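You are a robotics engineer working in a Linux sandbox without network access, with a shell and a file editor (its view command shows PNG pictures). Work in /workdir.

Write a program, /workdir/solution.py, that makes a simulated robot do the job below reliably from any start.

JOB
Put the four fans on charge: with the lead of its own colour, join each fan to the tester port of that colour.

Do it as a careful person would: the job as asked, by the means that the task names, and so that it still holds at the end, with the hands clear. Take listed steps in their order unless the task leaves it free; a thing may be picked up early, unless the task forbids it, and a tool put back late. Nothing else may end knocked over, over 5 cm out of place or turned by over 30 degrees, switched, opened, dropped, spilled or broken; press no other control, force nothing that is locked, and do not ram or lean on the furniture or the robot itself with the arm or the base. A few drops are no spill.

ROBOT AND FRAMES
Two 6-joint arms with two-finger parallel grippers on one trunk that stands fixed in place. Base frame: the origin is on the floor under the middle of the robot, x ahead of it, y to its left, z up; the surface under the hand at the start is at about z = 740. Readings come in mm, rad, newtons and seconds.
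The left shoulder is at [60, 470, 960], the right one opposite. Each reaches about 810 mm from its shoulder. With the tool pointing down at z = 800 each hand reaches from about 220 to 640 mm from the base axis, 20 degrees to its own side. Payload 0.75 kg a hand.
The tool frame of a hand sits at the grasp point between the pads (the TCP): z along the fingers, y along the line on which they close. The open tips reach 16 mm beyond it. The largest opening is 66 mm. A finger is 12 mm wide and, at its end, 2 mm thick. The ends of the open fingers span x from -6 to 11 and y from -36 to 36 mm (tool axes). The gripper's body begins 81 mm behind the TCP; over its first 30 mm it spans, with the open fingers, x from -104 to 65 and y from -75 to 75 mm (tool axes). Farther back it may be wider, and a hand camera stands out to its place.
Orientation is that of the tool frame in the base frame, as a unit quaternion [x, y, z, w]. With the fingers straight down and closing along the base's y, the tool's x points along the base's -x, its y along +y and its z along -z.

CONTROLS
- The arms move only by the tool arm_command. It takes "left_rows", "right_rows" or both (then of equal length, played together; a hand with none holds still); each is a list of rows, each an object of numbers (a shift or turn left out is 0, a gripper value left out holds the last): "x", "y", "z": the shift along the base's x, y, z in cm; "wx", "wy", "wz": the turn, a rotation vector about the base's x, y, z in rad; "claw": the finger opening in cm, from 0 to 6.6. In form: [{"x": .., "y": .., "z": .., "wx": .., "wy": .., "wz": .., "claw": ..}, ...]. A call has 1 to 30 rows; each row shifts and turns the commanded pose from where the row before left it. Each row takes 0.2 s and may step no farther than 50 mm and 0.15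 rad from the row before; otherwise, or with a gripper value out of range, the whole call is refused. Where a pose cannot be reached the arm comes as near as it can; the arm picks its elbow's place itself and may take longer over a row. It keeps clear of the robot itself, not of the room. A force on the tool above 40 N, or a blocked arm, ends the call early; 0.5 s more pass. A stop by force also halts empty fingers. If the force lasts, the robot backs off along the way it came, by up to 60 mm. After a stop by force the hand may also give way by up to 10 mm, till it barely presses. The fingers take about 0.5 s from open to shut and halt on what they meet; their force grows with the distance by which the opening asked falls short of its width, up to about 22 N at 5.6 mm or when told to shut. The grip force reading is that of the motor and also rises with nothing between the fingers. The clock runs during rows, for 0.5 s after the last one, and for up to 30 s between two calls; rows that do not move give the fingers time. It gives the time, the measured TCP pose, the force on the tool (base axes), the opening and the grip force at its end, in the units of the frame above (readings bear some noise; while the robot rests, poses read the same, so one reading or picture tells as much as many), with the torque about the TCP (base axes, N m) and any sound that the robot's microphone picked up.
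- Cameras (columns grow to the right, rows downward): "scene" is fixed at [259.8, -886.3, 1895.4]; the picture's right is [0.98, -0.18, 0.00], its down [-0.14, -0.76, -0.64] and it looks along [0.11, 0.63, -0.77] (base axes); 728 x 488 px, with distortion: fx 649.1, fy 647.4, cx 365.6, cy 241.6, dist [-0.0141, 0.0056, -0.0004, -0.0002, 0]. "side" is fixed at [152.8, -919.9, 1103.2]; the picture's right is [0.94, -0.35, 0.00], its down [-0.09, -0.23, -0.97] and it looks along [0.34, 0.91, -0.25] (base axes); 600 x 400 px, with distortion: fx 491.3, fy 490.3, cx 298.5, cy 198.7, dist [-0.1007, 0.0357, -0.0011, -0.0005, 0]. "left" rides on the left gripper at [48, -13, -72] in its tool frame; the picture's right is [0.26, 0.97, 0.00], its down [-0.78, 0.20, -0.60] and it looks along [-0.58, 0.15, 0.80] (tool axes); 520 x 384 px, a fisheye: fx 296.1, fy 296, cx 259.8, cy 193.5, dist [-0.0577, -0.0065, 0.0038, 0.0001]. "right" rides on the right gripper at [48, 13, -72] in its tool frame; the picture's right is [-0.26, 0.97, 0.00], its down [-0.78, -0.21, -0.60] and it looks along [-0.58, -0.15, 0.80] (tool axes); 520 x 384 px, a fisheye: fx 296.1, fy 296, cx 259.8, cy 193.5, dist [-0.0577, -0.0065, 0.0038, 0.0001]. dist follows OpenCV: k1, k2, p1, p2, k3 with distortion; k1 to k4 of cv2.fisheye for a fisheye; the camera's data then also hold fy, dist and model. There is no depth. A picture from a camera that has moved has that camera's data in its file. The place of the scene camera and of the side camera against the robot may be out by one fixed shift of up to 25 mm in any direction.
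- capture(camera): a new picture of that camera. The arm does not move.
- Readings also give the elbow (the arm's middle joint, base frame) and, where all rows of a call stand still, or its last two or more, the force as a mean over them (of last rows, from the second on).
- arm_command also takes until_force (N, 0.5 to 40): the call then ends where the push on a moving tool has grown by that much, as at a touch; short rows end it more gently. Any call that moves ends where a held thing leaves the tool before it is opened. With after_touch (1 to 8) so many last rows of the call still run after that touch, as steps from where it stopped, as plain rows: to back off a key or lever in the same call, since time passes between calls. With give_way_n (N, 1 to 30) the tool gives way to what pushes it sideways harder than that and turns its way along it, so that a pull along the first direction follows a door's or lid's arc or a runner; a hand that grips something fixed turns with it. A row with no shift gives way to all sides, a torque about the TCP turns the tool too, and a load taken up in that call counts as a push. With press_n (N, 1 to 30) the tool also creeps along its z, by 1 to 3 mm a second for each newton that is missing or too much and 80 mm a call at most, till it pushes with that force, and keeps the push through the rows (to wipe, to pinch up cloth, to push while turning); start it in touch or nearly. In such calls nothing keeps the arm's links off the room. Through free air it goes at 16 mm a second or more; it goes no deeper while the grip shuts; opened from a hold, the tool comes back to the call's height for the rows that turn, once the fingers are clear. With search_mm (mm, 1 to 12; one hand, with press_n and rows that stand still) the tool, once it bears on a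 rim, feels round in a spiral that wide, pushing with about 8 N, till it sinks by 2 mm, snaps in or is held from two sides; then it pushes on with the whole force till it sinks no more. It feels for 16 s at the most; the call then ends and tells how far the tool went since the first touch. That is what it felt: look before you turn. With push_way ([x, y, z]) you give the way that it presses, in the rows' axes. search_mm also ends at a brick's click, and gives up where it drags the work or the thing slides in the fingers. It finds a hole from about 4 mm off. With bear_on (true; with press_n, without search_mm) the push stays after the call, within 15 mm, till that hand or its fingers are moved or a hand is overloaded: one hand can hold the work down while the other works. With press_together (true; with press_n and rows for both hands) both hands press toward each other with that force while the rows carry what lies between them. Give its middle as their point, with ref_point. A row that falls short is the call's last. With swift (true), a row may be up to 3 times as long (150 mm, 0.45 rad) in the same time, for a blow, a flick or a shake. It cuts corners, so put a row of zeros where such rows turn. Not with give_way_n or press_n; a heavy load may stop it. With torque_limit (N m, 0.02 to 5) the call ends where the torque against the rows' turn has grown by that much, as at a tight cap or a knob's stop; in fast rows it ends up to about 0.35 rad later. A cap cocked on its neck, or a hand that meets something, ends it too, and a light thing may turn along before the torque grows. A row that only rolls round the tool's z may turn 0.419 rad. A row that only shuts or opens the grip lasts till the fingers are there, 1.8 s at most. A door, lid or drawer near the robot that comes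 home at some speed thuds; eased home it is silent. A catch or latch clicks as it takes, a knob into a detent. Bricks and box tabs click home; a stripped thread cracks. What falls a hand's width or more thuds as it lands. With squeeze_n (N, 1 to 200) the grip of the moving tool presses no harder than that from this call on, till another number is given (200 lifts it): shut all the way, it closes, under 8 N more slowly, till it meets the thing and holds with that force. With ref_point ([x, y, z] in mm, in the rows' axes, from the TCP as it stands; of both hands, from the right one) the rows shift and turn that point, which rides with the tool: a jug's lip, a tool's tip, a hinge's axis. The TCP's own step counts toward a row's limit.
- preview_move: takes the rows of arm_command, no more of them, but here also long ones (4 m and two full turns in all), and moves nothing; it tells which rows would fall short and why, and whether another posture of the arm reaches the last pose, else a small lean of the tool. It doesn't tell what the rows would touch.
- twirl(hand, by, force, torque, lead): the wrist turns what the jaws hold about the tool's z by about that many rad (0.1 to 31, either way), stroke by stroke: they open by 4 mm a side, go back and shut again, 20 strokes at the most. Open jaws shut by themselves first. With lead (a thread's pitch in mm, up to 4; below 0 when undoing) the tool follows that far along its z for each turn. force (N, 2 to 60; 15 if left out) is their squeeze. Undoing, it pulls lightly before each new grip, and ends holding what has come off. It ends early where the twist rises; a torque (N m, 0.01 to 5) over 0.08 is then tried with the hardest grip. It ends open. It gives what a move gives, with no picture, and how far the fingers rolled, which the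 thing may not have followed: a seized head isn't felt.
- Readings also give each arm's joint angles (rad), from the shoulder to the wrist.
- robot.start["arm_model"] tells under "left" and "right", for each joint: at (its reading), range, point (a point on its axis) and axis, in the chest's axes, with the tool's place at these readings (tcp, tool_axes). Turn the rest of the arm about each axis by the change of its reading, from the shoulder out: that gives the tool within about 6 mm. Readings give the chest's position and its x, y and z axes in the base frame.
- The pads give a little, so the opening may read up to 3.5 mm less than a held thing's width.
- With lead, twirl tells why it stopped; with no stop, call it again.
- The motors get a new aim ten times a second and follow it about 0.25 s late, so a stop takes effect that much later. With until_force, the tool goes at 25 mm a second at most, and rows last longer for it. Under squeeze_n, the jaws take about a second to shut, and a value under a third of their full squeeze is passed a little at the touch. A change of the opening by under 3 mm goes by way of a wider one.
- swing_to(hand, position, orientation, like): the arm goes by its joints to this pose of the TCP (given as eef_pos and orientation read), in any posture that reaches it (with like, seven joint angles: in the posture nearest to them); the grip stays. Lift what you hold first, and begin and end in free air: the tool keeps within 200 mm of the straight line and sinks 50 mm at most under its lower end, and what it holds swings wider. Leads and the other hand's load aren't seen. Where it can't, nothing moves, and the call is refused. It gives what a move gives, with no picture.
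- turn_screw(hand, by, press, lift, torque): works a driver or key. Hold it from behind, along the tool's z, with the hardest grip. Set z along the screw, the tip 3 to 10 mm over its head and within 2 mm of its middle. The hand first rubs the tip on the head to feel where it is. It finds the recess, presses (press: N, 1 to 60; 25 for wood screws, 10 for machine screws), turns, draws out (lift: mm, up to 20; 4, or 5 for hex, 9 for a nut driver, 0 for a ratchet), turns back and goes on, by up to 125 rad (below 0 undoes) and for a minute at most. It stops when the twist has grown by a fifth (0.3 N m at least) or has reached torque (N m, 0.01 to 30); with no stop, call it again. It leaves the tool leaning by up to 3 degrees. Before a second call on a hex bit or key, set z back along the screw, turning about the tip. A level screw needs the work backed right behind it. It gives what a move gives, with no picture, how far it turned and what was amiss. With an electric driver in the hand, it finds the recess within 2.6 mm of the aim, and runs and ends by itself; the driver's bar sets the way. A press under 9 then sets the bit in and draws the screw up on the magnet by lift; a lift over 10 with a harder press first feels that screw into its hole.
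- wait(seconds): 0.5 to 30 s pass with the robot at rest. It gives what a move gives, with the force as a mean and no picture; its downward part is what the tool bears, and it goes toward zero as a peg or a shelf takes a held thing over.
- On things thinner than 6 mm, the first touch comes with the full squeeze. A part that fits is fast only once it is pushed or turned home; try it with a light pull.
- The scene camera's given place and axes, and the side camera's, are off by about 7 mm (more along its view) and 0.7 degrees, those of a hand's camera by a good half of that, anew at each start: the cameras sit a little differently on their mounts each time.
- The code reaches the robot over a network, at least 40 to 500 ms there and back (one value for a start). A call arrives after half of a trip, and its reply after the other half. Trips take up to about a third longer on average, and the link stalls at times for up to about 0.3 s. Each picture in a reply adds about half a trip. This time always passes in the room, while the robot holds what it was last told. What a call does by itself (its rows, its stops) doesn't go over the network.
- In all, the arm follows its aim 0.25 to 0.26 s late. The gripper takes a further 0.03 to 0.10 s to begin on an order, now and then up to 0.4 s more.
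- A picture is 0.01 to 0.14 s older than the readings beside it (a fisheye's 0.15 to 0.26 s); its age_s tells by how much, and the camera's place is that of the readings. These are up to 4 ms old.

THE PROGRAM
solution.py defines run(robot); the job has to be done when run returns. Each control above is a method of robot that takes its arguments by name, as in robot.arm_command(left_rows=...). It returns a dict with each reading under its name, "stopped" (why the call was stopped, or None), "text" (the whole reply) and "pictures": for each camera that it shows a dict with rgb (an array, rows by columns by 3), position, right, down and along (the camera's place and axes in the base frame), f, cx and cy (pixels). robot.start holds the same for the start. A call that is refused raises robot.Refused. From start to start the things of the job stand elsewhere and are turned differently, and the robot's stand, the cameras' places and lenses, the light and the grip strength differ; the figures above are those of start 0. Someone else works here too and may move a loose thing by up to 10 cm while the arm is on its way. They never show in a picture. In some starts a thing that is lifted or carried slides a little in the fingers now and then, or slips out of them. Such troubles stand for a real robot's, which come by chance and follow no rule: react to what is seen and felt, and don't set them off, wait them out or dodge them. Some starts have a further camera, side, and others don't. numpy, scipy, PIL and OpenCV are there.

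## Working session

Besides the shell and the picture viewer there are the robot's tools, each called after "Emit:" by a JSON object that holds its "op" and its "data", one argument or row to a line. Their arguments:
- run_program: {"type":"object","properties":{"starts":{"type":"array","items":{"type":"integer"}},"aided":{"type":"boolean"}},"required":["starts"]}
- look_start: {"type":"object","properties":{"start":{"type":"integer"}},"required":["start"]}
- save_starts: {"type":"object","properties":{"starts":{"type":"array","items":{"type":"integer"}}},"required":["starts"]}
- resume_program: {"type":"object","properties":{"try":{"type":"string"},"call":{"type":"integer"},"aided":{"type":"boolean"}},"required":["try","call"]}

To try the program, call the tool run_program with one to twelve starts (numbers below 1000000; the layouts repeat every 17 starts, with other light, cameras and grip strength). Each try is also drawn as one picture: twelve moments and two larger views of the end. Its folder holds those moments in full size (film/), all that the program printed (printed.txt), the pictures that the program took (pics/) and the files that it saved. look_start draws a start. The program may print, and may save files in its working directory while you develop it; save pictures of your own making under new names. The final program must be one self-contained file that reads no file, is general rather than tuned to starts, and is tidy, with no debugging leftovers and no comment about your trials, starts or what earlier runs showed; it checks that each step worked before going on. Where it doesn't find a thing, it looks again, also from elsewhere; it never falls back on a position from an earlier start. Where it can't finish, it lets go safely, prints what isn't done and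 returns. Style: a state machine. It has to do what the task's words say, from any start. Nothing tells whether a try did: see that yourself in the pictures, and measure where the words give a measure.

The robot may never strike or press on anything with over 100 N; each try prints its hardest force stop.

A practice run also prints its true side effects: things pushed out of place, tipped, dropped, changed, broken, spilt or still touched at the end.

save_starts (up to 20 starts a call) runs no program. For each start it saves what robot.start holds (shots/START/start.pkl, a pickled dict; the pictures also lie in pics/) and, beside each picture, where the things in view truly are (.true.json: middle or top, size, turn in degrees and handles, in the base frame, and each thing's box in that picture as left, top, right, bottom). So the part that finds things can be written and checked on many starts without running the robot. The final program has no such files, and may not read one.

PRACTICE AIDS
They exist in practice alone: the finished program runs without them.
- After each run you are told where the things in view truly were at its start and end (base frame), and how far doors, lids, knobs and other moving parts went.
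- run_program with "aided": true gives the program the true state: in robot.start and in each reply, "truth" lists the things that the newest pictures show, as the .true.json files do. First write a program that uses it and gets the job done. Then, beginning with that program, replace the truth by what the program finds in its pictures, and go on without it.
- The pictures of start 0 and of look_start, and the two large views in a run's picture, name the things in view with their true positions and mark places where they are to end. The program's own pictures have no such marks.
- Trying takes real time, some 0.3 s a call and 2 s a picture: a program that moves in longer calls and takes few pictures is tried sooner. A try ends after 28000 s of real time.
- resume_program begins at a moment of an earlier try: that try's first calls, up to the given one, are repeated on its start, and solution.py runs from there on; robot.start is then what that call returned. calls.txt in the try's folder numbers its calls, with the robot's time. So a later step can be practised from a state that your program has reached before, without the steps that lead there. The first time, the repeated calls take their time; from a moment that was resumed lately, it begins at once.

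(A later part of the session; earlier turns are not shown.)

```bash
cd /workdir && cat src/f_find.py src/g_skills.py
```

```text
# ---------------------------------------------------------------- finding things

TILTS = [(0, np.pi / 2), (0.4, 0), (0.7, 0), (-0.25, 0), (0.2, 0.7), (0.2, -0.7)]  # Pitch and roll.


def spread(*deviations):
    return np.diag(np.square(deviations))


def find_mount(shots, mount):
    """The camera's true pose on the hand, from pictures of the fingers at known openings."""
    grid = np.stack(np.meshgrid(*[np.arange(-13, 13.1)] * 3), -1).reshape(-1, 3)
    score = 0
    for view, opening in shots:
        edges = finger_edges(opening)
        normals = edges.outline(view, mount)[1]
        pixels = view.project(edges.point - grid[:, None], mount)
        light = np.log(cv2.GaussianBlur(view.image.mean(2), (0, 0), 1) + 0.05)
        score = score + (sample(light, pixels + 3 * normals) - sample(light, pixels - 3 * normals)).sum(1)
    mount, covariance = shifted(mount, grid[score.argmax()]), spread(3, 3, 3, 0.005, 0.005, 0.005)
    shares = []
    for view, opening in shots:
        fit = fit_edges(view, finger_edges(opening), lambda step: nudged(mount, step), covariance, (5, 3, 2, 2))
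        mount = nudged(mount, fit.step)
        covariance = np.linalg.inv(np.linalg.inv(covariance) + 0.5 * fit.information)
        shares.append(fit.matched.mean())
    return mount if np.mean(shares) > 0.6 else None


def find_plates(view):
    """The middle pixel of each port's plate that shows whole: a coloured rectangle on black."""
    plates = {}
    for colour in HUES:
        for contour in cv2.findContours(view.colour_mask(colour), cv2.RETR_EXTERNAL, cv2.CHAIN_APPROX_NONE)[0]:
            if len(contour) < 40 or not sample(view.usable, contour[:, 0], smooth=False).all():
                continue
            middle = view.on_plane(contour[:, 0].mean(0), 2, PORT_Z)
            outline = view.on_plane(contour[:, 0], 0, middle[0])
            width, height = np.ptp(outline[:, 1:], axis=0)
            fill = cv2.contourArea(outline[:, 1:].astype(np.float32)) / max(width * height, 1)
            around = sample(view.hsv, view.project(middle + 1.3 * (outline - middle)))[:, 2]
            if 26 < width < 54 and 20 < height < 48 and fill > 0.7 and np.percentile(around, 70) < 0.5:
                plates[colour] = view.project(0.5 * (outline.min(0) + outline.max(0)))
    return plates


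def read_fan_colour(view, y):
    """The colour of the fan at this place, or None if it does not show clearly."""
    face = view.hull_mask([box_corners(HANDLE_XS[:1], (y - 10, y + 10), (115, HEAD_Z + 10))])
    counts = {colour: int((view.colour_mask(colour, 0.17) & face & view.usable).sum()) for colour in HUES}
    first, second = sorted(counts, key=counts.get, reverse=True)[:2]
    return first if counts[first] > 0.3 * face.sum() + 40 + 3 * counts[second] else None


def level_grid(middle, half):
    steps = np.arange(-half, half + 0.01)
    return np.stack(np.meshgrid(middle[0] + steps, middle[1] + steps, middle[2]), -1)[:, :, 0]


def plug_seeds(view, mask, height):
    """Places at a height where the colour lies too broad to be cable."""
    eye, above = view.pose[:3, 3], view.pose[2, 3] - height
    if above < 20 or not mask.any():
        return []
    points = level_grid(np.r_[eye[:2] + 0.5 * above * view.pose[:2, 2], height], 1.8 * above)
    flat = sample(mask, view.project(points), smooth=False)
    flat &= (np.linalg.norm(points - eye, axis=-1) < 2.4 * above) & (points[..., 0] > TABLE_EDGE)
    depth = cv2.GaussianBlur(cv2.distanceTransform(flat, cv2.DIST_L2, 5), (0, 0), 1.2)
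    seeds = []
    while depth.max() > 3.4 and len(seeds) < 8:
        row, column = np.unravel_index(depth.argmax(), depth.shape)
        seeds.append(points[row, column])
        cv2.circle(depth, (int(column), int(row)), 12, 0, -1)
    return seeds


def rough_plug_poses(view, evidence, seed, tilt):
    """The places and headings near a seed at which the outline of a plug with this tilt suits the colour best."""
    shape = PLUGS["narrow"]._replace(width=14.5)
    patch = sample(evidence, view.project(level_grid(seed, 46)))
    slant = (seed - view.pose[:3, 3])[:2] / (view.pose[2, 3] - seed[2])
    results = []
    for yaw in np.radians(np.arange(0, 360, 10)):
        parts = []
        for solid in (plug_body(shape), plug_sleeve(shape)):
            points = solid @ resting(shape, seed, yaw, *tilt)[:3, :3].T
            corners = np.round((points[:, :2] + points[:, 2:] * slant + 36) * 16).astype(np.int32)
            parts.append(cv2.fillConvexPoly(np.zeros((73, 73), np.uint8), cv2.convexHull(corners), 1, shift=4))
        body, sleeve = parts
        template = np.where(body, 1, np.where(sleeve, 2, np.where(grown(body, 4) > grown(sleeve, 2), -0.7, 0)))
        scores = cv2.matchTemplate(patch, template.astype(np.float32), cv2.TM_CCORR)
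        row, column = np.unravel_index(scores.argmax(), scores.shape)
        results.append((scores.max(), seed + (column - 10, row - 10, 0), yaw))
    first = max(results, key=lambda result: result[0])
    second = max((r for r in results if abs(wrap(r[2] - first[2])) > 0.6), key=lambda result: result[0])
    return [first[1:], second[1:]]


def fit_plug(view, plug, covariance, reaches, mask, hidden=0.4):
    """Fit a plug's outline to its colour, starting from where it is. The score tells how well it suits the picture."""
    shape, step = PLUGS[plug.kind], np.zeros(6)

    def place_camera(step):
        return inverse(nudged(plug.pose, step)) @ view.pose

    for stage in (reaches, (2, 2)):
        camera = place_camera(step)
        past_sleeve = view.without(view.hull_mask([plug_sleeve(shape)], camera, margin=2))
        edges = plug_edges(shape, plug.colour, camera[:3, 3])
        fit = fit_edges(past_sleeve, edges, place_camera, covariance, stage, step, mask)
        step = fit.step
    camera = place_camera(step)
    body, sleeve = (view.hull_mask([solid], camera) for solid in (plug_body(shape), plug_sleeve(shape)))
    outline = fit.matched.sum() / max(fit.seen.sum(), (1 - hidden) * len(fit.seen))
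    score = outline * min(1, view.share(mask, body) / 0.85) ** 2
    score *= min(1, 0.25 + view.share(mask, sleeve & (1 - grown(body, 1))))
    return plug._replace(pose=nudged(plug.pose, step), score=score, distance=np.linalg.norm(camera[:3, 3]))


def fit_lying_plug(view, colour, kinds, seed, level, mask):
    """The plug that suits the colour round a seed best. If none that lies flat does, it may be tilted or on its side."""
    distance = np.linalg.norm(seed - view.pose[:3, 3])
    scale = view.focal[0] / distance
    evidence = (2.0 * mask - view.usable).astype(np.float32)

    def best_fit(tilts, covariance):
        fits = []
        guesses = [(*guess, tilt) for tilt in tilts for guess in rough_plug_poses(view, evidence, seed, tilt)]
        for (place, yaw, tilt), kind in product(guesses, kinds):
            pose = resting(PLUGS[kind], np.r_[place[:2], level], yaw, *tilt)
            ray = place - view.pose[:3, 3]
            pose[:2, 3] += ray[:2] * (pose[2, 3] - place[2]) / ray[2]
            fits.append(fit_plug(view, Plug(colour, kind, pose), covariance, (2 + 1.5 * scale, 2 + 0.5 * scale), mask))
        return max(fits, key=lambda plug: plug.score)

    flat = best_fit([(0, 0)], spread(3, 3, 1.2, 0.02, 0.02, 0.12))
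    enough, handicap = (0.9, 0.08) if distance < CLOSE_UP else (0.72, 0.2)
    if flat.score > enough:
        return flat
    tilted = best_fit(TILTS, spread(3, 3, 2, 0.15, 0.15, 0.15))
    return max(flat, tilted._replace(score=tilted.score - handicap), key=lambda plug: plug.score)


def find_plugs(view, colour, kinds, level):
    """The plugs of this colour and these kinds that lie at a level in this picture, the clearest first."""
    view = view.past_other_leads(colour)
    mask = view.lead_mask(colour) & view.usable
    plugs = []
    for seed in plug_seeds(view, mask, level + 4.5):
        clear = [plug for plug in plugs if plug.score > 0.7]
        if len(clear) == len(kinds):
            break
        if all(np.linalg.norm(carry(inverse(plug.pose), seed) / (24, 9, 99)) > 1 for plug in clear):
            plugs.append(fit_lying_plug(view, colour, kinds, seed, level, mask))
    plugs.sort(key=lambda plug: -plug.score)
    return [plug for i, plug in enumerate(plugs)
            if plug.score > 0.42 and plug.pose[0, 3] > TABLE_EDGE + 10
            and all(gap_between(plug.pose, other.pose) > 12 for other in plugs[:i])]


def fit_held_plug(view, held, mount):
    """The plug in the fingers as this picture shows it. It is told from the paler fans by its own saturation."""
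    view = view.past_other_leads(held.colour)
    view.pose = inverse(held.pose) @ mount
    around = view.hull_mask([plug_body(PLUGS[held.kind])], margin=8) & view.usable & view.lead_mask(held.colour)
    mask = view.colour_mask(held.colour, 0.82 * np.percentile(np.r_[view.hsv[around > 0, 1], 0.5], 75))

    def fit(start):
        return fit_plug(view, held._replace(pose=start), spread(2, 0.4, 1, 0.015, 0.06, 0.015), (8, 4), mask, 0.65)

    best = fit(np.eye(4))
    if best.score < 0.8:
        starts = [frame(turn(pitch * Y), (x, 0, z)) for x, z, pitch in product((-6, 0, 6), (-4, 0, 4), (-0.3, 0, 0.3))]
        other = max(map(fit, starts), key=lambda plug: plug.score)
        best = other if other.score > best.score + 0.12 else best
    # The plug's distance shows only by its size, so a small change along the line of sight is mostly noise.
    rise, sight = best.pose[2, 3], view.pose[:3, 3]
    noise = 0.6 * rise / max(sight[2], 25) * sight if abs(rise) < 2.2 else 0
    return best._replace(pose=held.pose @ shifted(best.pose, -noise))


def shows_plug(view, plug):
    """Whether a plug's colour fills the place where it should be; None if too little of that place shows."""
    view = view.past_other_leads(plug.colour)
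    body, sleeve = (view.hull_mask([solid]) for solid in plug_solids(plug))
    if np.count_nonzero(body & view.usable) < 0.4 * np.count_nonzero(body) + 20:
        return None
    if level_of(plug) < HOLDER_TOP:
        return view.share(view.lead_mask(plug.colour), body) > 0.66
    # In front of its fan, a plug stands out only by being more vivid.
    handle = view.hull_mask([box_corners(HANDLE_XS[:1], plug.pose[1, 3] + (-17, 17), (100, 145))])
    vividness = view.hsv[..., 1] * view.hsv[..., 2] * view.colour_mask(plug.colour, 0.1)
    inside, beside = (vividness[(part & view.usable) > 0] for part in (body, handle & (1 - grown(body | sleeve, 3))))
    return bool(np.median(inside) > 1.6 * np.median(beside)) if len(beside) else None


class TableMap:
    """What the hand cameras have shown of the table: where the plugs lie and where each lead runs."""

    PITCH = 5.0

    def __init__(self, room):
        self.room = room
        xs, ys = np.arange(TABLE_EDGE, 301, self.PITCH), np.arange(-TABLE_HALF, TABLE_HALF + 1, self.PITCH)
        self.cells = np.stack(np.meshgrid(xs, ys, [2.0]), -1)[:, :, 0]
        self.open = room.distance(self.cells.reshape(-1, 3)).reshape(len(ys), len(xs)) > 0
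        self.unseen = self.open.copy()
        self.traces = {colour: np.zeros_like(self.open) for colour in HUES}
        self.plugs = []
        self.hints = {}

    def distances(self, place):
        return np.linalg.norm(self.cells[..., :2] - place[:2], axis=-1)

    def cell_of(self, place):
        return np.unravel_index(self.distances(place).argmin(), self.open.shape)

    def note(self, view):
        view = view.without(view.hull_mask(fan_solids(), margin=2))
        table = view.without(view.hull_mask(tester_solids((0, TESTER_DEPTH), (0, TESTER_TOP)), margin=2))
        top = view.without(1 - view.hull_mask(tester_solids((0, TESTER_DEPTH), (TESTER_TOP + 2, TESTER_TOP + 14))))
        eye, pixels = view.pose[:3, 3], view.project(self.cells)
        shown = sample(table.usable, pixels, smooth=False) > 0
        shown &= np.linalg.norm(self.cells - eye, axis=-1) < min(420, 2.3 * eye[2])
        clear = cv2.erode(shown.astype(np.uint8), disc(5)) > 0
        self.unseen &= ~clear
        for colour in HUES:
            self.traces[colour][shown] = sample(grown(view.lead_mask(colour), 2), pixels, smooth=False)[shown]
            kinds = [kind for kind in PLUGS if (colour, kind) not in self.room.seated]
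            found = kinds and find_plugs(table, colour, kinds, 0) + find_plugs(top, colour, kinds, TESTER_TOP)
            found = sorted(found, key=lambda plug: -plug.score)[:len(kinds)]
            self.forget(lambda old: old.colour == colour and (
                clear[self.cell_of(old.pose[:3, 3])] or any(gap_between(old.pose, new.pose) < 12 for new in found)))
            self.plugs = found + self.plugs

    def forget(self, stale):
        """Drop the sightings that are stale, and keep their places as hints for the next search."""
        self.hints.update({plug[:2]: plug.pose[:3, 3] for plug in reversed(self.plugs) if stale(plug)})
        self.plugs = [plug for plug in self.plugs if not stale(plug)]

    def find(self, colour, kind):
        """The newest clear sighting of this plug, or else one that may have been taken for the lead's other end."""
        plugs = [plug for plug in self.plugs if plug.colour == colour]
        others = sum(plug.kind != kind for plug in plugs) + ((colour, OTHER_END[kind]) in self.room.seated)
        fitting = [plug for plug in plugs if plug.kind == kind or others > 1 and plug.distance > CLOSE_UP]
        return min(fitting, key=lambda plug: (plug.kind != kind, plug.score < 0.6), default=None)

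    def likeliest(self, missing, start):
        """The unseen spot where these plugs are likeliest to be, or None. It counts as seen from now on."""
        weights = np.zeros(self.open.shape, np.float32)
        for colour, kind in missing:
            weight = 0.05 + (cv2.distanceTransform(1 - self.traces[colour].astype(np.uint8), cv2.DIST_L2, 3) < 14)
            if (colour, kind) in self.hints:
                weight = weight + 6 * np.exp(-0.5 * (self.distances(self.hints[colour, kind]) / 70) ** 2)
            weights += weight * (self.room.slack(Plug(colour, kind, None), self.cells) > -90)
        weights = cv2.GaussianBlur(weights * self.unseen, (0, 0), 12) * self.unseen / (400 + self.distances(start))
        if weights.max() <= 0:
            return None
        spot = self.cells.reshape(-1, 3)[weights.argmax()]
        self.unseen &= self.distances(spot) > 45
        return spot

    def free_radius(self, plug):
        """How far each cell is from other leads, from other plugs and from the edge of the open table."""
        taken = ~self.open | np.any([trace for colour, trace in self.traces.items() if colour != plug.colour], 0)
        for other in self.plugs:
            taken |= self.distances(other.pose[:3, 3]) < 20
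        return self.PITCH * cv2.distanceTransform(np.pad(1 - taken.astype(np.uint8), 1), cv2.DIST_L2, 5)[1:-1, 1:-1]

    def neighbours(self, plug):
        return [other for other in self.plugs if gap_between(other.pose, plug.pose) > 9]

    def hems_in(self, plug, opening):
        """Whether another plug lies where the fingers have to come down."""
        beside = np.linspace(PLUGS[plug.kind].width / 2, opening / 2 + 2, 4)
        points = carry(plug.pose, box_corners((-9, -3, 3), np.r_[-beside, beside], [0]))
        return any((np.abs(carry(inverse(other.pose), points)) < (21, PLUGS[other.kind].width / 2, 9)).all(1).any()
                   for other in self.neighbours(plug))
# ---------------------------------------------------------------- getting about and taking bearings

PARK_HEIGHT, CRUISE_HEIGHT = 290.0, 170.0

# Fingertips, heading and lean of the left hand; the right hand's are mirrored.
CALIBRATION_VIEWS = [((-110, 90, 110), 0.0, LEAN), ((-90, 200, 120), -0.44, 0.17), ((-100, 60, 150), 0.44, 0.35)]


class Surveyor:
    """Moves the arms about and finds out where the bench stands."""

    def __init__(self, robot):
        self.robot = robot
        self.arms = {side: Arm(robot, side) for side in ("left", "right")}
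        self.bench_place, self.room = None, None
        self.port_colours, self.fan_colours = None, [None] * len(FAN_YS)

    def parking_pose(self, arm):
        return arm.calibration.bench @ hand_pose((300, arm.sign * 420, TABLE_Z + PARK_HEIGHT))

    def clear_start(self, arm):
        """Rise above the fans, wherever they stand, and go to the arm's own side."""
        raised = shifted(arm.pose, max(0, PARK_HEIGHT - arm.tip[2]) * Z)
        arm.move(raised, self.parking_pose(arm))

    def park(self, arm):
        goal = self.parking_pose(arm)
        return gap_between(arm.pose, goal) < 70 or any(self.go(arm, goal, CRUISE_HEIGHT, 66) for _ in range(3))

    def travel(self, arm, goal, height=CRUISE_HEIGHT, opening=None):
        """Go to a pose by a free way, with the other arm parked. Tells whether the arm got there."""
        parked = all(self.park(other) for other in self.arms.values() if other is not arm)
        return parked and self.go(arm, goal, height, opening)

    def go(self, arm, goal, height, opening):
        arm.slop = np.eye(4)
        path = self.room.route(arm, goal, max(arm.opening, opening or 0), height)
        return path is not None and arm.follow(path, opening, stride=30 if arm.held else 40, rest=1)

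    def calibrate(self, arm):
        """Find the camera on the hand and the bench in the camera, then refine both from further poses."""
        if not (any(self.measure_mount(arm) for _ in range(3)) and self.find_bench(arm)):
            return False
        for (x, y, z), yaw, lean in CALIBRATION_VIEWS:
            if self.travel(arm, hand_pose((x, arm.sign * y, z), arm.sign * yaw, lean), z):
                self.track(arm, arm.look(), (10, 6, 3, 2, 2))
        return True

    def measure_mount(self, arm):
        shots = []
        for opening in (30, 66):
            arm.grip(opening)
            shots.append((arm.capture(), arm.opening))
        mount = find_mount(shots, arm.read_mount)
        if mount is not None:
            arm.mount = mount
        return mount is not None

    def find_bench(self, arm):
        """Sweep the camera along the table until all the ports have shown, and take a first bearing."""
        arm.calibration.reset(TABLE_Z * Z)
        arm.slop = np.eye(4)
        middle = 50 if self.bench_place is None else self.bench_place[1]
        places = {}
        for aside in (20, -70, 120, -160, 220, 20):
            arm.move(hand_pose((295, middle + arm.sign * aside, 160), 0, np.radians(34)), rest=1)
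            view = arm.look()
            plates = find_plates(view)
            places.update({colour: view.on_plane(pixel, 2, PORT_Z) for colour, pixel in plates.items()})
            if len(places) == len(PORT_YS):
                self.port_colours = sorted(places, key=lambda colour: -places[colour][1])
                self.bench_place = np.mean(list(places.values()), 0) * (1, 1, 0) + TABLE_Z * Z
                self.room = Room(STAND_EDGE - self.bench_place[0])
            if self.port_colours and len(plates) >= 2 and self.take_bearing(arm, view, plates):
                return True
        return False

    def take_bearing(self, arm, view, plates):
        points = np.array([(0, PORT_YS[self.port_colours.index(colour)], PORT_Z) for colour in plates])
        pixels = np.array(list(plates.values()))
        calibration = arm.calibration
        calibration.reset(self.bench_place)
        pose, jacobian = calibration.predict(arm.angles, view.read_tool, arm.mount)
        root = np.linalg.cholesky(jacobian @ calibration.covariance @ jacobian.T)
        result = least_squares(lambda u: np.r_[(view.project(points, nudged(pose, root @ u)) - pixels).ravel(), u],
                               np.zeros(6))
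        view.pose = nudged(pose, root @ result.x)
        if result.cost < 40:
            self.read_fans(view)
            if self.track(arm, view, (12, 8, 4, 2, 2), root @ result.x):
                return True
        calibration.reset(TABLE_Z * Z)
        return False

    def read_fans(self, view):
        self.fan_colours = [colour or read_fan_colour(view, y) for colour, y in zip(self.fan_colours, FAN_YS)]

    def track(self, arm, view, reaches=(5, 3, 2, 2), start=None):
        """Find the camera's true pose from the edges of the bench, and learn from it."""
        calibration = arm.calibration
        pose, jacobian = calibration.predict(arm.angles, view.read_tool, arm.mount)
        covariance = jacobian @ calibration.covariance @ jacobian.T + calibration.SLOP
        edges = bench_edges(pose[:3, 3], self.port_colours, self.fan_colours)
        fit = fit_edges(self.past_plugs(arm, view), edges, lambda step: nudged(pose, step), covariance, reaches, start)
        if fit.matched.sum() < max(30, 0.55 * fit.seen.sum()):
            return False
        calibration.update(jacobian, fit.information, fit.pull)
        view.pose = nudged(pose, fit.step)
        arm.slop = inverse(calibration.true_pose(arm.angles, view.read_tool)) @ view.pose @ inverse(arm.mount)
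        self.read_fans(view)
        return True

    def past_plugs(self, arm, view):
        """The part of a picture that no plug in a socket or in the fingers hides."""
        plugs = list(self.room.seated.values())
        if arm.held:
            plugs.append(arm.held._replace(pose=view.pose @ inverse(arm.mount) @ arm.held.pose))
        return view.without(view.hull_mask([solid for plug in plugs for solid in plug_solids(plug, 25)], margin=3))

    def seat_of(self, colour, kind):
        """The pose of a plug in its socket."""
        ys, colours = (PORT_YS, self.port_colours) if kind == "wide" else (FAN_YS, self.fan_colours)
        return seated_pose(kind, ys[colours.index(colour)])

    def fan_shift(self, arm, view, colour):
        """How far a fan's socket is from its usual place: the fan stands loose in its holder."""
        edges = bench_edges(view.pose[:3, 3], self.port_colours, [c if c == colour else None for c in self.fan_colours])
        edges.items = [item for item in edges.items if item[-1].split()[0] in ("handle", "socket", "head")]
        seat = self.seat_of(colour, "narrow")
        view = self.past_plugs(arm, view)
        fit = fit_edges(view, edges.done(), lambda step: seat @ inverse(nudged(seat, step)) @ view.pose,
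                        spread(1.5, 1.5, 0.5, 0.02, 0.03, 0.03), (6, 4, 2, 2))
        mouth = PLUGS["narrow"].length / 2 * X
        return carry(nudged(seat, fit.step), mouth) - carry(seat, mouth)
```

```bash
cd /workdir && cat src/h_hands.py
```

```text
# ---------------------------------------------------------------- handling the plugs

SQUEEZE = 0.9  # By so much the opening reads less than the width of a held plug.
LOW_HEIGHT = 70.0
SOCKET_OPENING, LAYING_OPENING = 28.0, 36.0
TOPPLING_ROLL = 0.7
FLEXES = 0.45 + np.linspace(1.3, 0, 14) * (-1) ** np.arange(14)  # Nose up, in line with the drooping cable.
WRIST_ROLL = np.eye(6)[5]
CARRIER = hand_pose((0, 0, 0), 0, LEAN)
BY_ITS_SIDES, ACROSS_CORNERS, EDGEWISE = (0.0, 0.3), (0.25, 0.9), (0.7, np.pi / 2)


def hand_at(seat, kind):
    """The hand's pose with a plug that has this pose."""
    return seat @ shifted(CARRIER, (-GRIP_BEHIND, 0, -PLUGS[kind].height / 2))


def upward_of(pose):
    """The steepest way up that keeps midway between the fingers."""
    return unit(Z - pose[2, 1] * pose[:3, 1])


def feel_of(opening, kind):
    """The least and the most by which a plug is rolled in fingers that stop at this opening; None if it is no plug."""
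    shape, width = PLUGS[kind], opening + SQUEEZE
    if not shape.height - 2 < width < np.hypot(shape.width, shape.height) + 0.1:
        return None
    if abs(width - shape.width) < 1.2:
        return BY_ITS_SIDES
    return ACROSS_CORNERS if width > shape.width else EDGEWISE


class Worker(Surveyor):
    """The things that a hand can do with a plug. Each tells whether it worked."""

    map = None

    def look(self, arm):
        view = arm.look()
        self.map.note(self.past_plugs(arm, view))
        return view

    def look_at(self, spot):
        for arm in sorted(self.arms.values(), key=lambda arm: np.linalg.norm(arm.shoulder - spot)):
            pose = self.room.viewpoint(arm, spot)
            if pose is not None and self.travel(arm, pose, opening=66):
                self.look(arm)
                return

    def search(self, wanted, looks):
        """Look at the likeliest places until these plugs have all shown."""
        self.map.unseen = self.map.open.copy()
        spot = min((arm.tip for arm in self.arms.values()), key=lambda tip: tip[2])
        for _ in range(looks):
            spot = self.map.likeliest([key for key in wanted if not self.map.find(*key)], spot)
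            if spot is None:
                break
            self.look_at(spot)

    def arms_for(self, colour, kind):
        """The arms that reach this plug's socket."""
        pose = hand_at(self.seat_of(colour, kind), kind)
        return [arm for arm in self.arms.values() if all(arm.posture_for(shifted(pose, x * X)) is not None for x in (-75, 6))]

    def plugging_grip(self, plug, roll=0.0):
        return cheapest(self.room.plugging_grip(arm, plug, roll) for arm in self.arms_for(*plug[:2]))

    def look_closely(self, arm, plug):
        """Look at the plug under the shut fingers, and open them if they hide it. Gives it as it shows."""
        self.map.forget(lambda other: gap_between(other.pose, plug.pose) < 9)
        view = self.look(arm)
        seen = self.sighting(*plug[:2])
        clear = seen and seen.distance < CLOSE_UP and seen.score > 0.7
        if not clear and self.room.clearance(arm, arm.angles, 50) > 4 and arm.grip(50):
            view = self.look(arm)
            seen = max(filter(None, (self.sighting(*plug[:2]), seen)), key=lambda plug: plug.score, default=None)
            arm.grip(0)
        return seen or (plug if shows_plug(view, plug) else None)

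    def sighting(self, colour, kind):
        plug = self.map.find(colour, kind)
        return plug and plug._replace(kind=kind)

    def arms_near(self, plug):
        return [arm for arm in self.arms.values() if np.linalg.norm(plug.pose[:3, 3] - arm.shoulder) < 800]

    def any_grip(self, plug, opening):
        return cheapest(self.room.any_grip(arm, plug, opening) for arm in self.arms_near(plug))

    def pressing_grip(self, plug):
        return cheapest(self.room.pressing_grip(arm, plug) for arm in self.arms_near(plug))

    def straddle(self, grip, plug):
        """Bring the fingers down on both sides of a plug. Gives the plug as it then shows, or None.

        They open only just above it, so that no lead that arches over it gets between them.
        """
        arm, shape = grip.arm, PLUGS[plug.kind]
        upward = upward_of(grip.pose)
        rise = max(0, level_of(plug) - carry(grip.pose, finger_points(grip.opening))[:, 2].min() - 0.5) / upward[2]
        hold, spare = inverse(footprint(plug.pose)) @ shifted(grip.pose, rise * upward), (grip.opening - shape.width) / 2
        drift = np.zeros(3)
        for _ in range(3):
            goal = shifted(footprint(plug.pose) @ hold, -drift)
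            above = shifted(goal, (2 * depth_of(shape, plug.pose[:3, :3]) + 6 - rise) * upward)
            if not (arm.move(above, stride=12) and arm.grip(grip.opening) and arm.settle(goal, 1.2)):
                return None
            view = arm.look().past_other_leads(plug.colour)
            seen = fit_plug(view, plug, spread(3, 3, 0.5, 0.03, 0.05, 0.1), (14, 8, 4), view.lead_mask(plug.colour))
            if seen.score < 0.4:
                return plug
            plug = seen
            along, aside, up = carry(inverse(footprint(plug.pose)), arm.tip) - carry(hold, TIP)
            if -5 < along < 3.5 and abs(aside) < spare - 1.5 and up < 4.5:
                return plug
            drift = 0.7 * np.clip(arm.tip - carry(goal, TIP), -6, 6) * (1, 1, 0)
            arm.move(shifted(arm.pose, 20 * upward), touching=True)
        return None

    def pinch(self, arm, plug):
        """Shut the fingers on the plug between them; a rolled hand sinks as its lower finger leaves the table.

        Gives what the fingers feel.
        """
        loose = PLUGS[plug.kind].width + 3
        sink = (arm.opening - loose) / 2 * abs(arm.pose[2, 1])
        if sink > 1.2 and arm.grip(loose):
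            arm.settle(shifted(arm.pose, -sink * upward_of(arm.pose)), 0.5)
        arm.relax()
        shut = any(arm.grip(0, rest=3) for _ in range(2))
        arm.relax()
        return feel_of(arm.opening, plug.kind) if shut else None

    def lift(self, arm, plug):
        """Take up the plug that the fingers have pinched. The jaws have centred it and turned it square to them."""
        shape = PLUGS[plug.kind]
        across = arm.pose[:3, 1] * np.sign(arm.pose[:3, 1] @ footprint(plug.pose)[:3, 1])
        ahead = turn(yaw_of(plug.pose) * Z) @ turn(max(0, tilt_of(plug)[0]) * Y) @ X
        normal = unit(np.cross(ahead, across))
        place = plug.pose[:3, 3] - arm.tip
        place += (shape.height / 2 + 0.2 - place @ normal) * normal - (place @ across) * across
        pose = frame(np.array([np.cross(across, normal), across, normal]).T, arm.tip + place)
        arm.held = plug._replace(pose=inverse(arm.pose) @ pose)
        self.map.forget(lambda other: gap_between(other.pose, plug.pose) < 9)
        arm.move(hover_over(arm.pose), stride=15)

    def still_holds(self, arm):
        """Whether the fingers have anything between them. If not, the plug is to be sought below them."""
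        if arm.held and arm.opening < 2:
            self.map.hints[arm.held[:2]] = arm.tip
            self.let_go(arm, 30)
        return arm.held is not None

    def let_go(self, arm, opening, way_off=hover_over):
        """Open the fingers and draw them off. The lead's other end may have been dragged along meanwhile."""
        if arm.held:
            colour, arm.held = arm.held.colour, None
            self.map.forget(lambda plug: plug.colour == colour)
        arm.relax()
        arm.grip(opening)
        arm.move(way_off(arm.pose), stride=15)

    def holds_by_sides(self, arm):
        return feel_of(arm.opening, arm.held.kind) == BY_ITS_SIDES

    def holds_well(self, arm, view):
        """Whether this picture shows the plug sitting in the fingers so that it can be plugged in."""
        plug = fit_held_plug(view, arm.held, arm.mount)
        if plug.score > 0.45:
            arm.held = plug
        ahead, _, height, _, pitch, _ = step_to(CARRIER @ arm.held.pose, np.eye(4))
        return self.holds_by_sides(arm) and -4.3 < ahead < 11 and -1 < height < 11 and -0.22 < pitch < 0.33

    def plugging_pose(self, arm, place):
        """The tool pose with the held plug's nose at a place, and as straight as the room under the heads allows."""
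        askew = step_to(CARRIER @ arm.held.pose, np.eye(4))[3:]
        rotation = turn(-np.clip(askew, (-0.04, -0.06, -0.05), (0.04, 0.2, 0.05))) @ CARRIER[:3, :3]
        return frame(rotation, place - rotation @ nose_of(arm.held))

    def mouth_of(self, plug):
        return carry(self.seat_of(*plug[:2]), PLUGS[plug.kind].length / 2 * X)

    def stand_off(self, plug):
        """How far before its socket a plug can wait: the hand's camera has to stay off the robot's stand."""
        return np.clip(self.mouth_of(plug)[0] - self.room.stand_edge - 168, 26, 62)

    def waiting_pose(self, arm):
        return self.plugging_pose(arm, self.mouth_of(arm.held) - self.stand_off(arm.held) * X)

    def bring_to_socket(self, arm):
        """A wide plug goes low, so that the other end stays on the table, unless leads arch over the way."""
        arches = any(kind == "narrow" for _, kind in [arm.held[:2], *self.room.seated])
        return self.travel(arm, self.waiting_pose(arm), CRUISE_HEIGHT if arches else LOW_HEIGHT)

    def back_off(self, arm):
        arm.relax()
        arm.move(shifted(arm.pose, -20 * X), stride=5, touching=True)
        arm.move(self.waiting_pose(arm), stride=15, rest=1)

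    def line_up(self, arm, offset):
        """Come up to the socket and measure where it is. Gives the place that the nose has to enter, or None."""
        mouth = self.mouth_of(arm.held) + offset
        far = min(52, self.stand_off(arm.held))
        near = min(22, far - 10)
        if not (arm.run_up(self.plugging_pose(arm, mouth - near * X), (near - far) * X)
                and arm.creep(nose_of(arm.held), mouth - max(10, near - 10) * X)):
            return None
        view = arm.look()
        if not (self.track(arm, view) and self.holds_well(arm, view)):
            return None
        return mouth + self.fan_shift(arm, view, arm.held.colour) if arm.held.kind == "narrow" else mouth

    def push_home(self, arm, mouth):
        """Creep into the socket and push ever harder till the plug snaps in; give up where it bears on the rim."""
        nose, idle_force = nose_of(arm.held), arm.force[0]
        arm.heard.discard("snap")
        if not all(arm.creep(nose, mouth + depth * X) for depth in (-6, -1.5, 3)):
            return False
        for _ in range(10):
            entered = carry(arm.pose, nose)[0] - mouth[0] > 2.8
            too_hard = idle_force - arm.force[0] > (26 if entered else 12)
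            if "snap" in arm.heard or too_hard or not arm.push(nose, X, 3 * X):
                break
        return "snap" in arm.heard

    def leave_in_socket(self, arm):
        plug = Plug(*arm.held[:2], self.seat_of(*arm.held[:2]))
        self.let_go(arm, SOCKET_OPENING, drawn_back)
        arm.move(shifted(arm.pose, (-30, 0, 25)))
        self.room.seated[plug[:2]] = plug

    def take_from_socket(self, arm, plug):
        """Pull a plug straight out of its socket."""
        pose = hand_at(plug.pose, plug.kind)
        if not (self.travel(arm, drawn_back(pose), opening=0) and arm.grip(SOCKET_OPENING) and self.track(arm, arm.look())):
            return False
        if not (arm.run_up(pose, -20 * pose[:3, 2]) and self.pinch(arm, plug) == BY_ITS_SIDES):
            self.let_go(arm, SOCKET_OPENING, drawn_back)
            return False
        del self.room.seated[plug[:2]]
        arm.held = plug._replace(pose=inverse(pose) @ plug.pose)
        arm.move(shifted(arm.pose, -min(50, self.stand_off(plug) + 5) * X), stride=5, touching=True)
        arm.heard.clear()
        return self.still_holds(arm)

    def draw_out(self, arm):
        """Take the held plug far out to the side and then high up, which draws the other end into the open."""
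        y = np.sign(arm.tip[1]) * 540
        for xs, z in (((110, 60), 70), ((40, -30), 430)):
            goals = [goal for place in ((x, y, z) for x in xs)
                     for goal in (shifted(arm.pose, place - arm.tip), hand_pose(place, 0, LEAN), hand_pose(place))]
            goal = next((goal for goal in goals if self.room.room_at(arm, goal, arm.opening) > 12), None)
            if goal is None or not self.travel(arm, goal, z):
                return False
        return True

    def laying_places(self, plug):
        """Places and their costs. Good ones are new, free, close by, within the cable's reach and handy for both arms."""
        cells, free = self.map.cells[::5, ::5].reshape(-1, 3) * (1, 1, 0), self.map.free_radius(plug)[::5, ::5].ravel()
        away = np.linalg.norm(cells - plug.pose[:3, 3], axis=1)
        costs = np.abs(away - 70) / 150 + np.maximum(0, 50 - free) / 12
        costs += np.maximum(0, 15 - self.room.slack(plug, cells)) + np.maximum(0, cells[:, 0] - 40) / 120
        if plug.kind == "narrow":
            costs += 3 * under_arches(cells * (1, 0.9, 1))
        good = (free > 20) & (away > 35) & (np.abs(cells[:, 1]) < 480) & (costs < 12)
        return cells[good], costs[good]

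    def laying_choices(self, plug):
        """Level poses on the table for a plug, and their costs, the best first. It should head away from its cable."""
        source = carry(footprint((self.room.anchor_of(plug) or plug).pose), -130 * X)
        choices = []
        for (cell, cost), yaw in product(zip(*self.laying_places(plug)), np.arange(16) * np.pi / 8):
            away = np.arctan2(cell[1] - source[1], cell[0] - source[0])
            cost += 0.35 * abs(wrap(yaw - yaw_of(plug.pose))) + 0.7 * abs(wrap(yaw - away))
            choices.append((frame(turn(yaw * Z), cell), cost))
        return sorted(choices, key=lambda choice: choice[1])

    def handy_place(self, arm, plug):
        """The hand's pose for laying the held plug where a good plugging grip can be had."""
        hand = shifted(inverse(arm.held.pose), PLUGS[plug.kind].height / 2 * Z)
        hand = shifted(hand, max(0, -carry(hand, finger_points(arm.opening))[:, 2].min()) * Z)
        inserters, opening = self.arms_for(*plug[:2]), PLUGS[plug.kind].width + 17
        pickups = [hand_pose(ahead * X, skew, LEAN) for ahead, skew in ((0, 0), (15, 0.3), (15, -0.3))]
        for place, _ in self.laying_choices(plug):
            if (any(all(self.room.room_at(other, place @ pickup, opening) > 14 for pickup in pickups) for other in inserters)
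                    and self.room.check_grip(arm, place @ hand, LAYING_OPENING, 0) and self.glide_to(arm, place @ hand)):
                return place @ hand
        return None

    def free_part(self, arm, way):
        """The poses of a way up to the first that the arm has no room for or cannot go on to."""
        free, before = [], None
        for pose in way:
            angles = arm.posture_for(pose)
            if self.room.room_at(arm, pose, arm.opening) < 8 or free and np.abs(angles - before).max() > 0.7:
                break
            free, before = free + [pose], angles
        return free

    def glide_to(self, arm, pose):
        """A way down that draws the held plug forward, so that its cable comes to lie flat; None if blocked."""
        back = 45 * Z - 70 * heading(yaw_of(pose @ arm.held.pose))
        way = [shifted(pose, share * back + 12 * Z) for share in (1, 0.5, 0)]
        return way if len(self.free_part(arm, way)) == len(way) else None

    def wringing_way(self, arm, plug):
        """Poses that roll the held plug from its edge toward its face, as far as can be, over a place to lay it."""
        rolls = np.arange(TOPPLING_ROLL, (feel_of(arm.opening, plug.kind) or EDGEWISE)[1], 0.2)
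        ways = [[frame(turn(sign * roll * X), (115 * roll - 55) * Z) @ inverse(arm.held.pose) for roll in rolls]
                for sign in (1, -1)]
        best, least = [], np.inf
        for (place, cost), way in product(self.laying_choices(plug)[:1200], ways):
            if cost >= least:
                break
            way = self.free_part(arm, [place @ pose for pose in way])
            if way:
                cost += 2 * max(0, np.abs(arm.angles_for(way[0]) - arm.angles).max() - 1.5)
            while way and cost + 1.5 * (len(rolls) - len(way)) < least:
                if self.can_flex(arm, way[-1]):
                    best, least = way, cost + 1.5 * (len(rolls) - len(way))
                way = way[:-1]
        return best

    def flexing_postures(self, arm, pose):
        """Postures that swing the hand at a pose to and fro about its own axis, less and less."""
        angles = arm.angles_for(pose)
        nose_up = np.sign(np.cross(arm.chain.forward(angles)[2][5], (pose @ arm.held.pose)[:3, 0])[2])
        return angles + nose_up * FLEXES[:, None] * WRIST_ROLL

    def can_flex(self, arm, pose):
        swings = self.flexing_postures(arm, pose)
        return (all(map(arm.chain.allows, swings[4:6])) and not under_arches(pose[:3, 3] - 150 * pose[:3, 2])
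                and all(self.room.clearance(arm, angles, arm.opening) > 8 for angles in np.linspace(*swings[:2], 7)))

    def wring(self, arm, plug):
        """Undo the twist that keeps a plug on edge, and let it go: a cable that is flexed keeps the roll it is held at."""
        way = self.wringing_way(arm, plug)
        if not (way and self.travel(arm, way[0], LOW_HEIGHT) and arm.move(*way, stride=20)):
            return False
        swings = np.clip(self.flexing_postures(arm, way[-1]), *arm.chain.limits.T)
        if not (arm.follow(swings) and arm.move(*way[::-1], stride=20) and self.still_holds(arm)):
            return False
        arm.settle(way[0], 12)
        self.map.hints[plug[:2]] = arm.tip
        self.let_go(arm, LAYING_OPENING, drawn_back)
        return True

    def lay_down(self, arm, pose):
        way = self.glide_to(arm, pose) or [hover_over(pose), shifted(pose, 12 * Z)]
        if not (self.travel(arm, way[0], LOW_HEIGHT) and arm.move(*way[1:], stride=15) and self.still_holds(arm)):
            return False
        arm.settle(pose, -1)
        self.map.hints[arm.held[:2]] = arm.tip
        self.let_go(arm, LAYING_OPENING)
        return True

    def drag(self, grip, plug):
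        """Press on a plug with shut fingers and slide it to where it has more room."""
        arm, place = grip.arm, plug.pose[:3, 3]
        others = [other.pose[:3, 3] for other in self.map.neighbours(plug)]

        def worth(shift):
            way = place + np.linspace(0.3, 1, 4)[:, None] * shift
            room = min(self.room.room_at(arm, shifted(grip.pose, share * shift), 0) for share in (0.35, 0.7, 1))
            if room < 4 or self.room.distance(way + 3 * Z).min() < 6 or self.room.slack(plug, way[-1]) < -30:
                return -np.inf
            apart = np.min([np.full(4, 45.0)] + [np.linalg.norm(way - other, axis=1) for other in others], 0)
            return min(room, 50) + min(self.room.distance(way[-1:])[0], 70) + apart.mean() + apart.min()

        shift = max((length * heading(yaw) for length in (90, 50) for yaw in np.arange(12) * np.pi / 6), key=worth)
        if np.isinf(worth(shift)):
            return False
        pressed = shifted(grip.pose, -np.clip(2 + 6 * arm.give(), 4, 9) * Z)
        done = (arm.move(shifted(grip.pose, 8 * Z), stride=14) and arm.move(pressed, stride=6, touching=True)
                and arm.move(shifted(pressed, shift), stride=12, touching=True))
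        self.map.forget(lambda other: other.colour == plug.colour)
        self.map.hints[plug[:2]] = arm.tip
        arm.move(hover_over(arm.pose), stride=15, touching=True)
        return done

    def empty_sockets(self):
        """The plugs that should be in their sockets and that the pictures show to be gone."""
        verdicts = {key: [] for key in self.room.seated}
        for side, aside in product((1, -1), (110, 55, 170)):
            keys = [key for key, plug in self.room.seated.items() if side * plug.pose[1, 3] > 0 and not any(verdicts[key])]
            pose = hand_pose((-70, side * aside, 200), 0, 0.1)
            for arm in sorted(self.arms.values(), key=lambda arm: np.linalg.norm(arm.shoulder - pose[:3, 3])):
                if keys and self.travel(arm, pose, 200, opening=66):
                    view = arm.look()
                    self.track(arm, view)
                    for key in keys:
                        verdicts[key].append(shows_plug(view, self.room.seated[key]))
                    break
        return [key for key, shown in verdicts.items() if False in shown and True not in shown]
```

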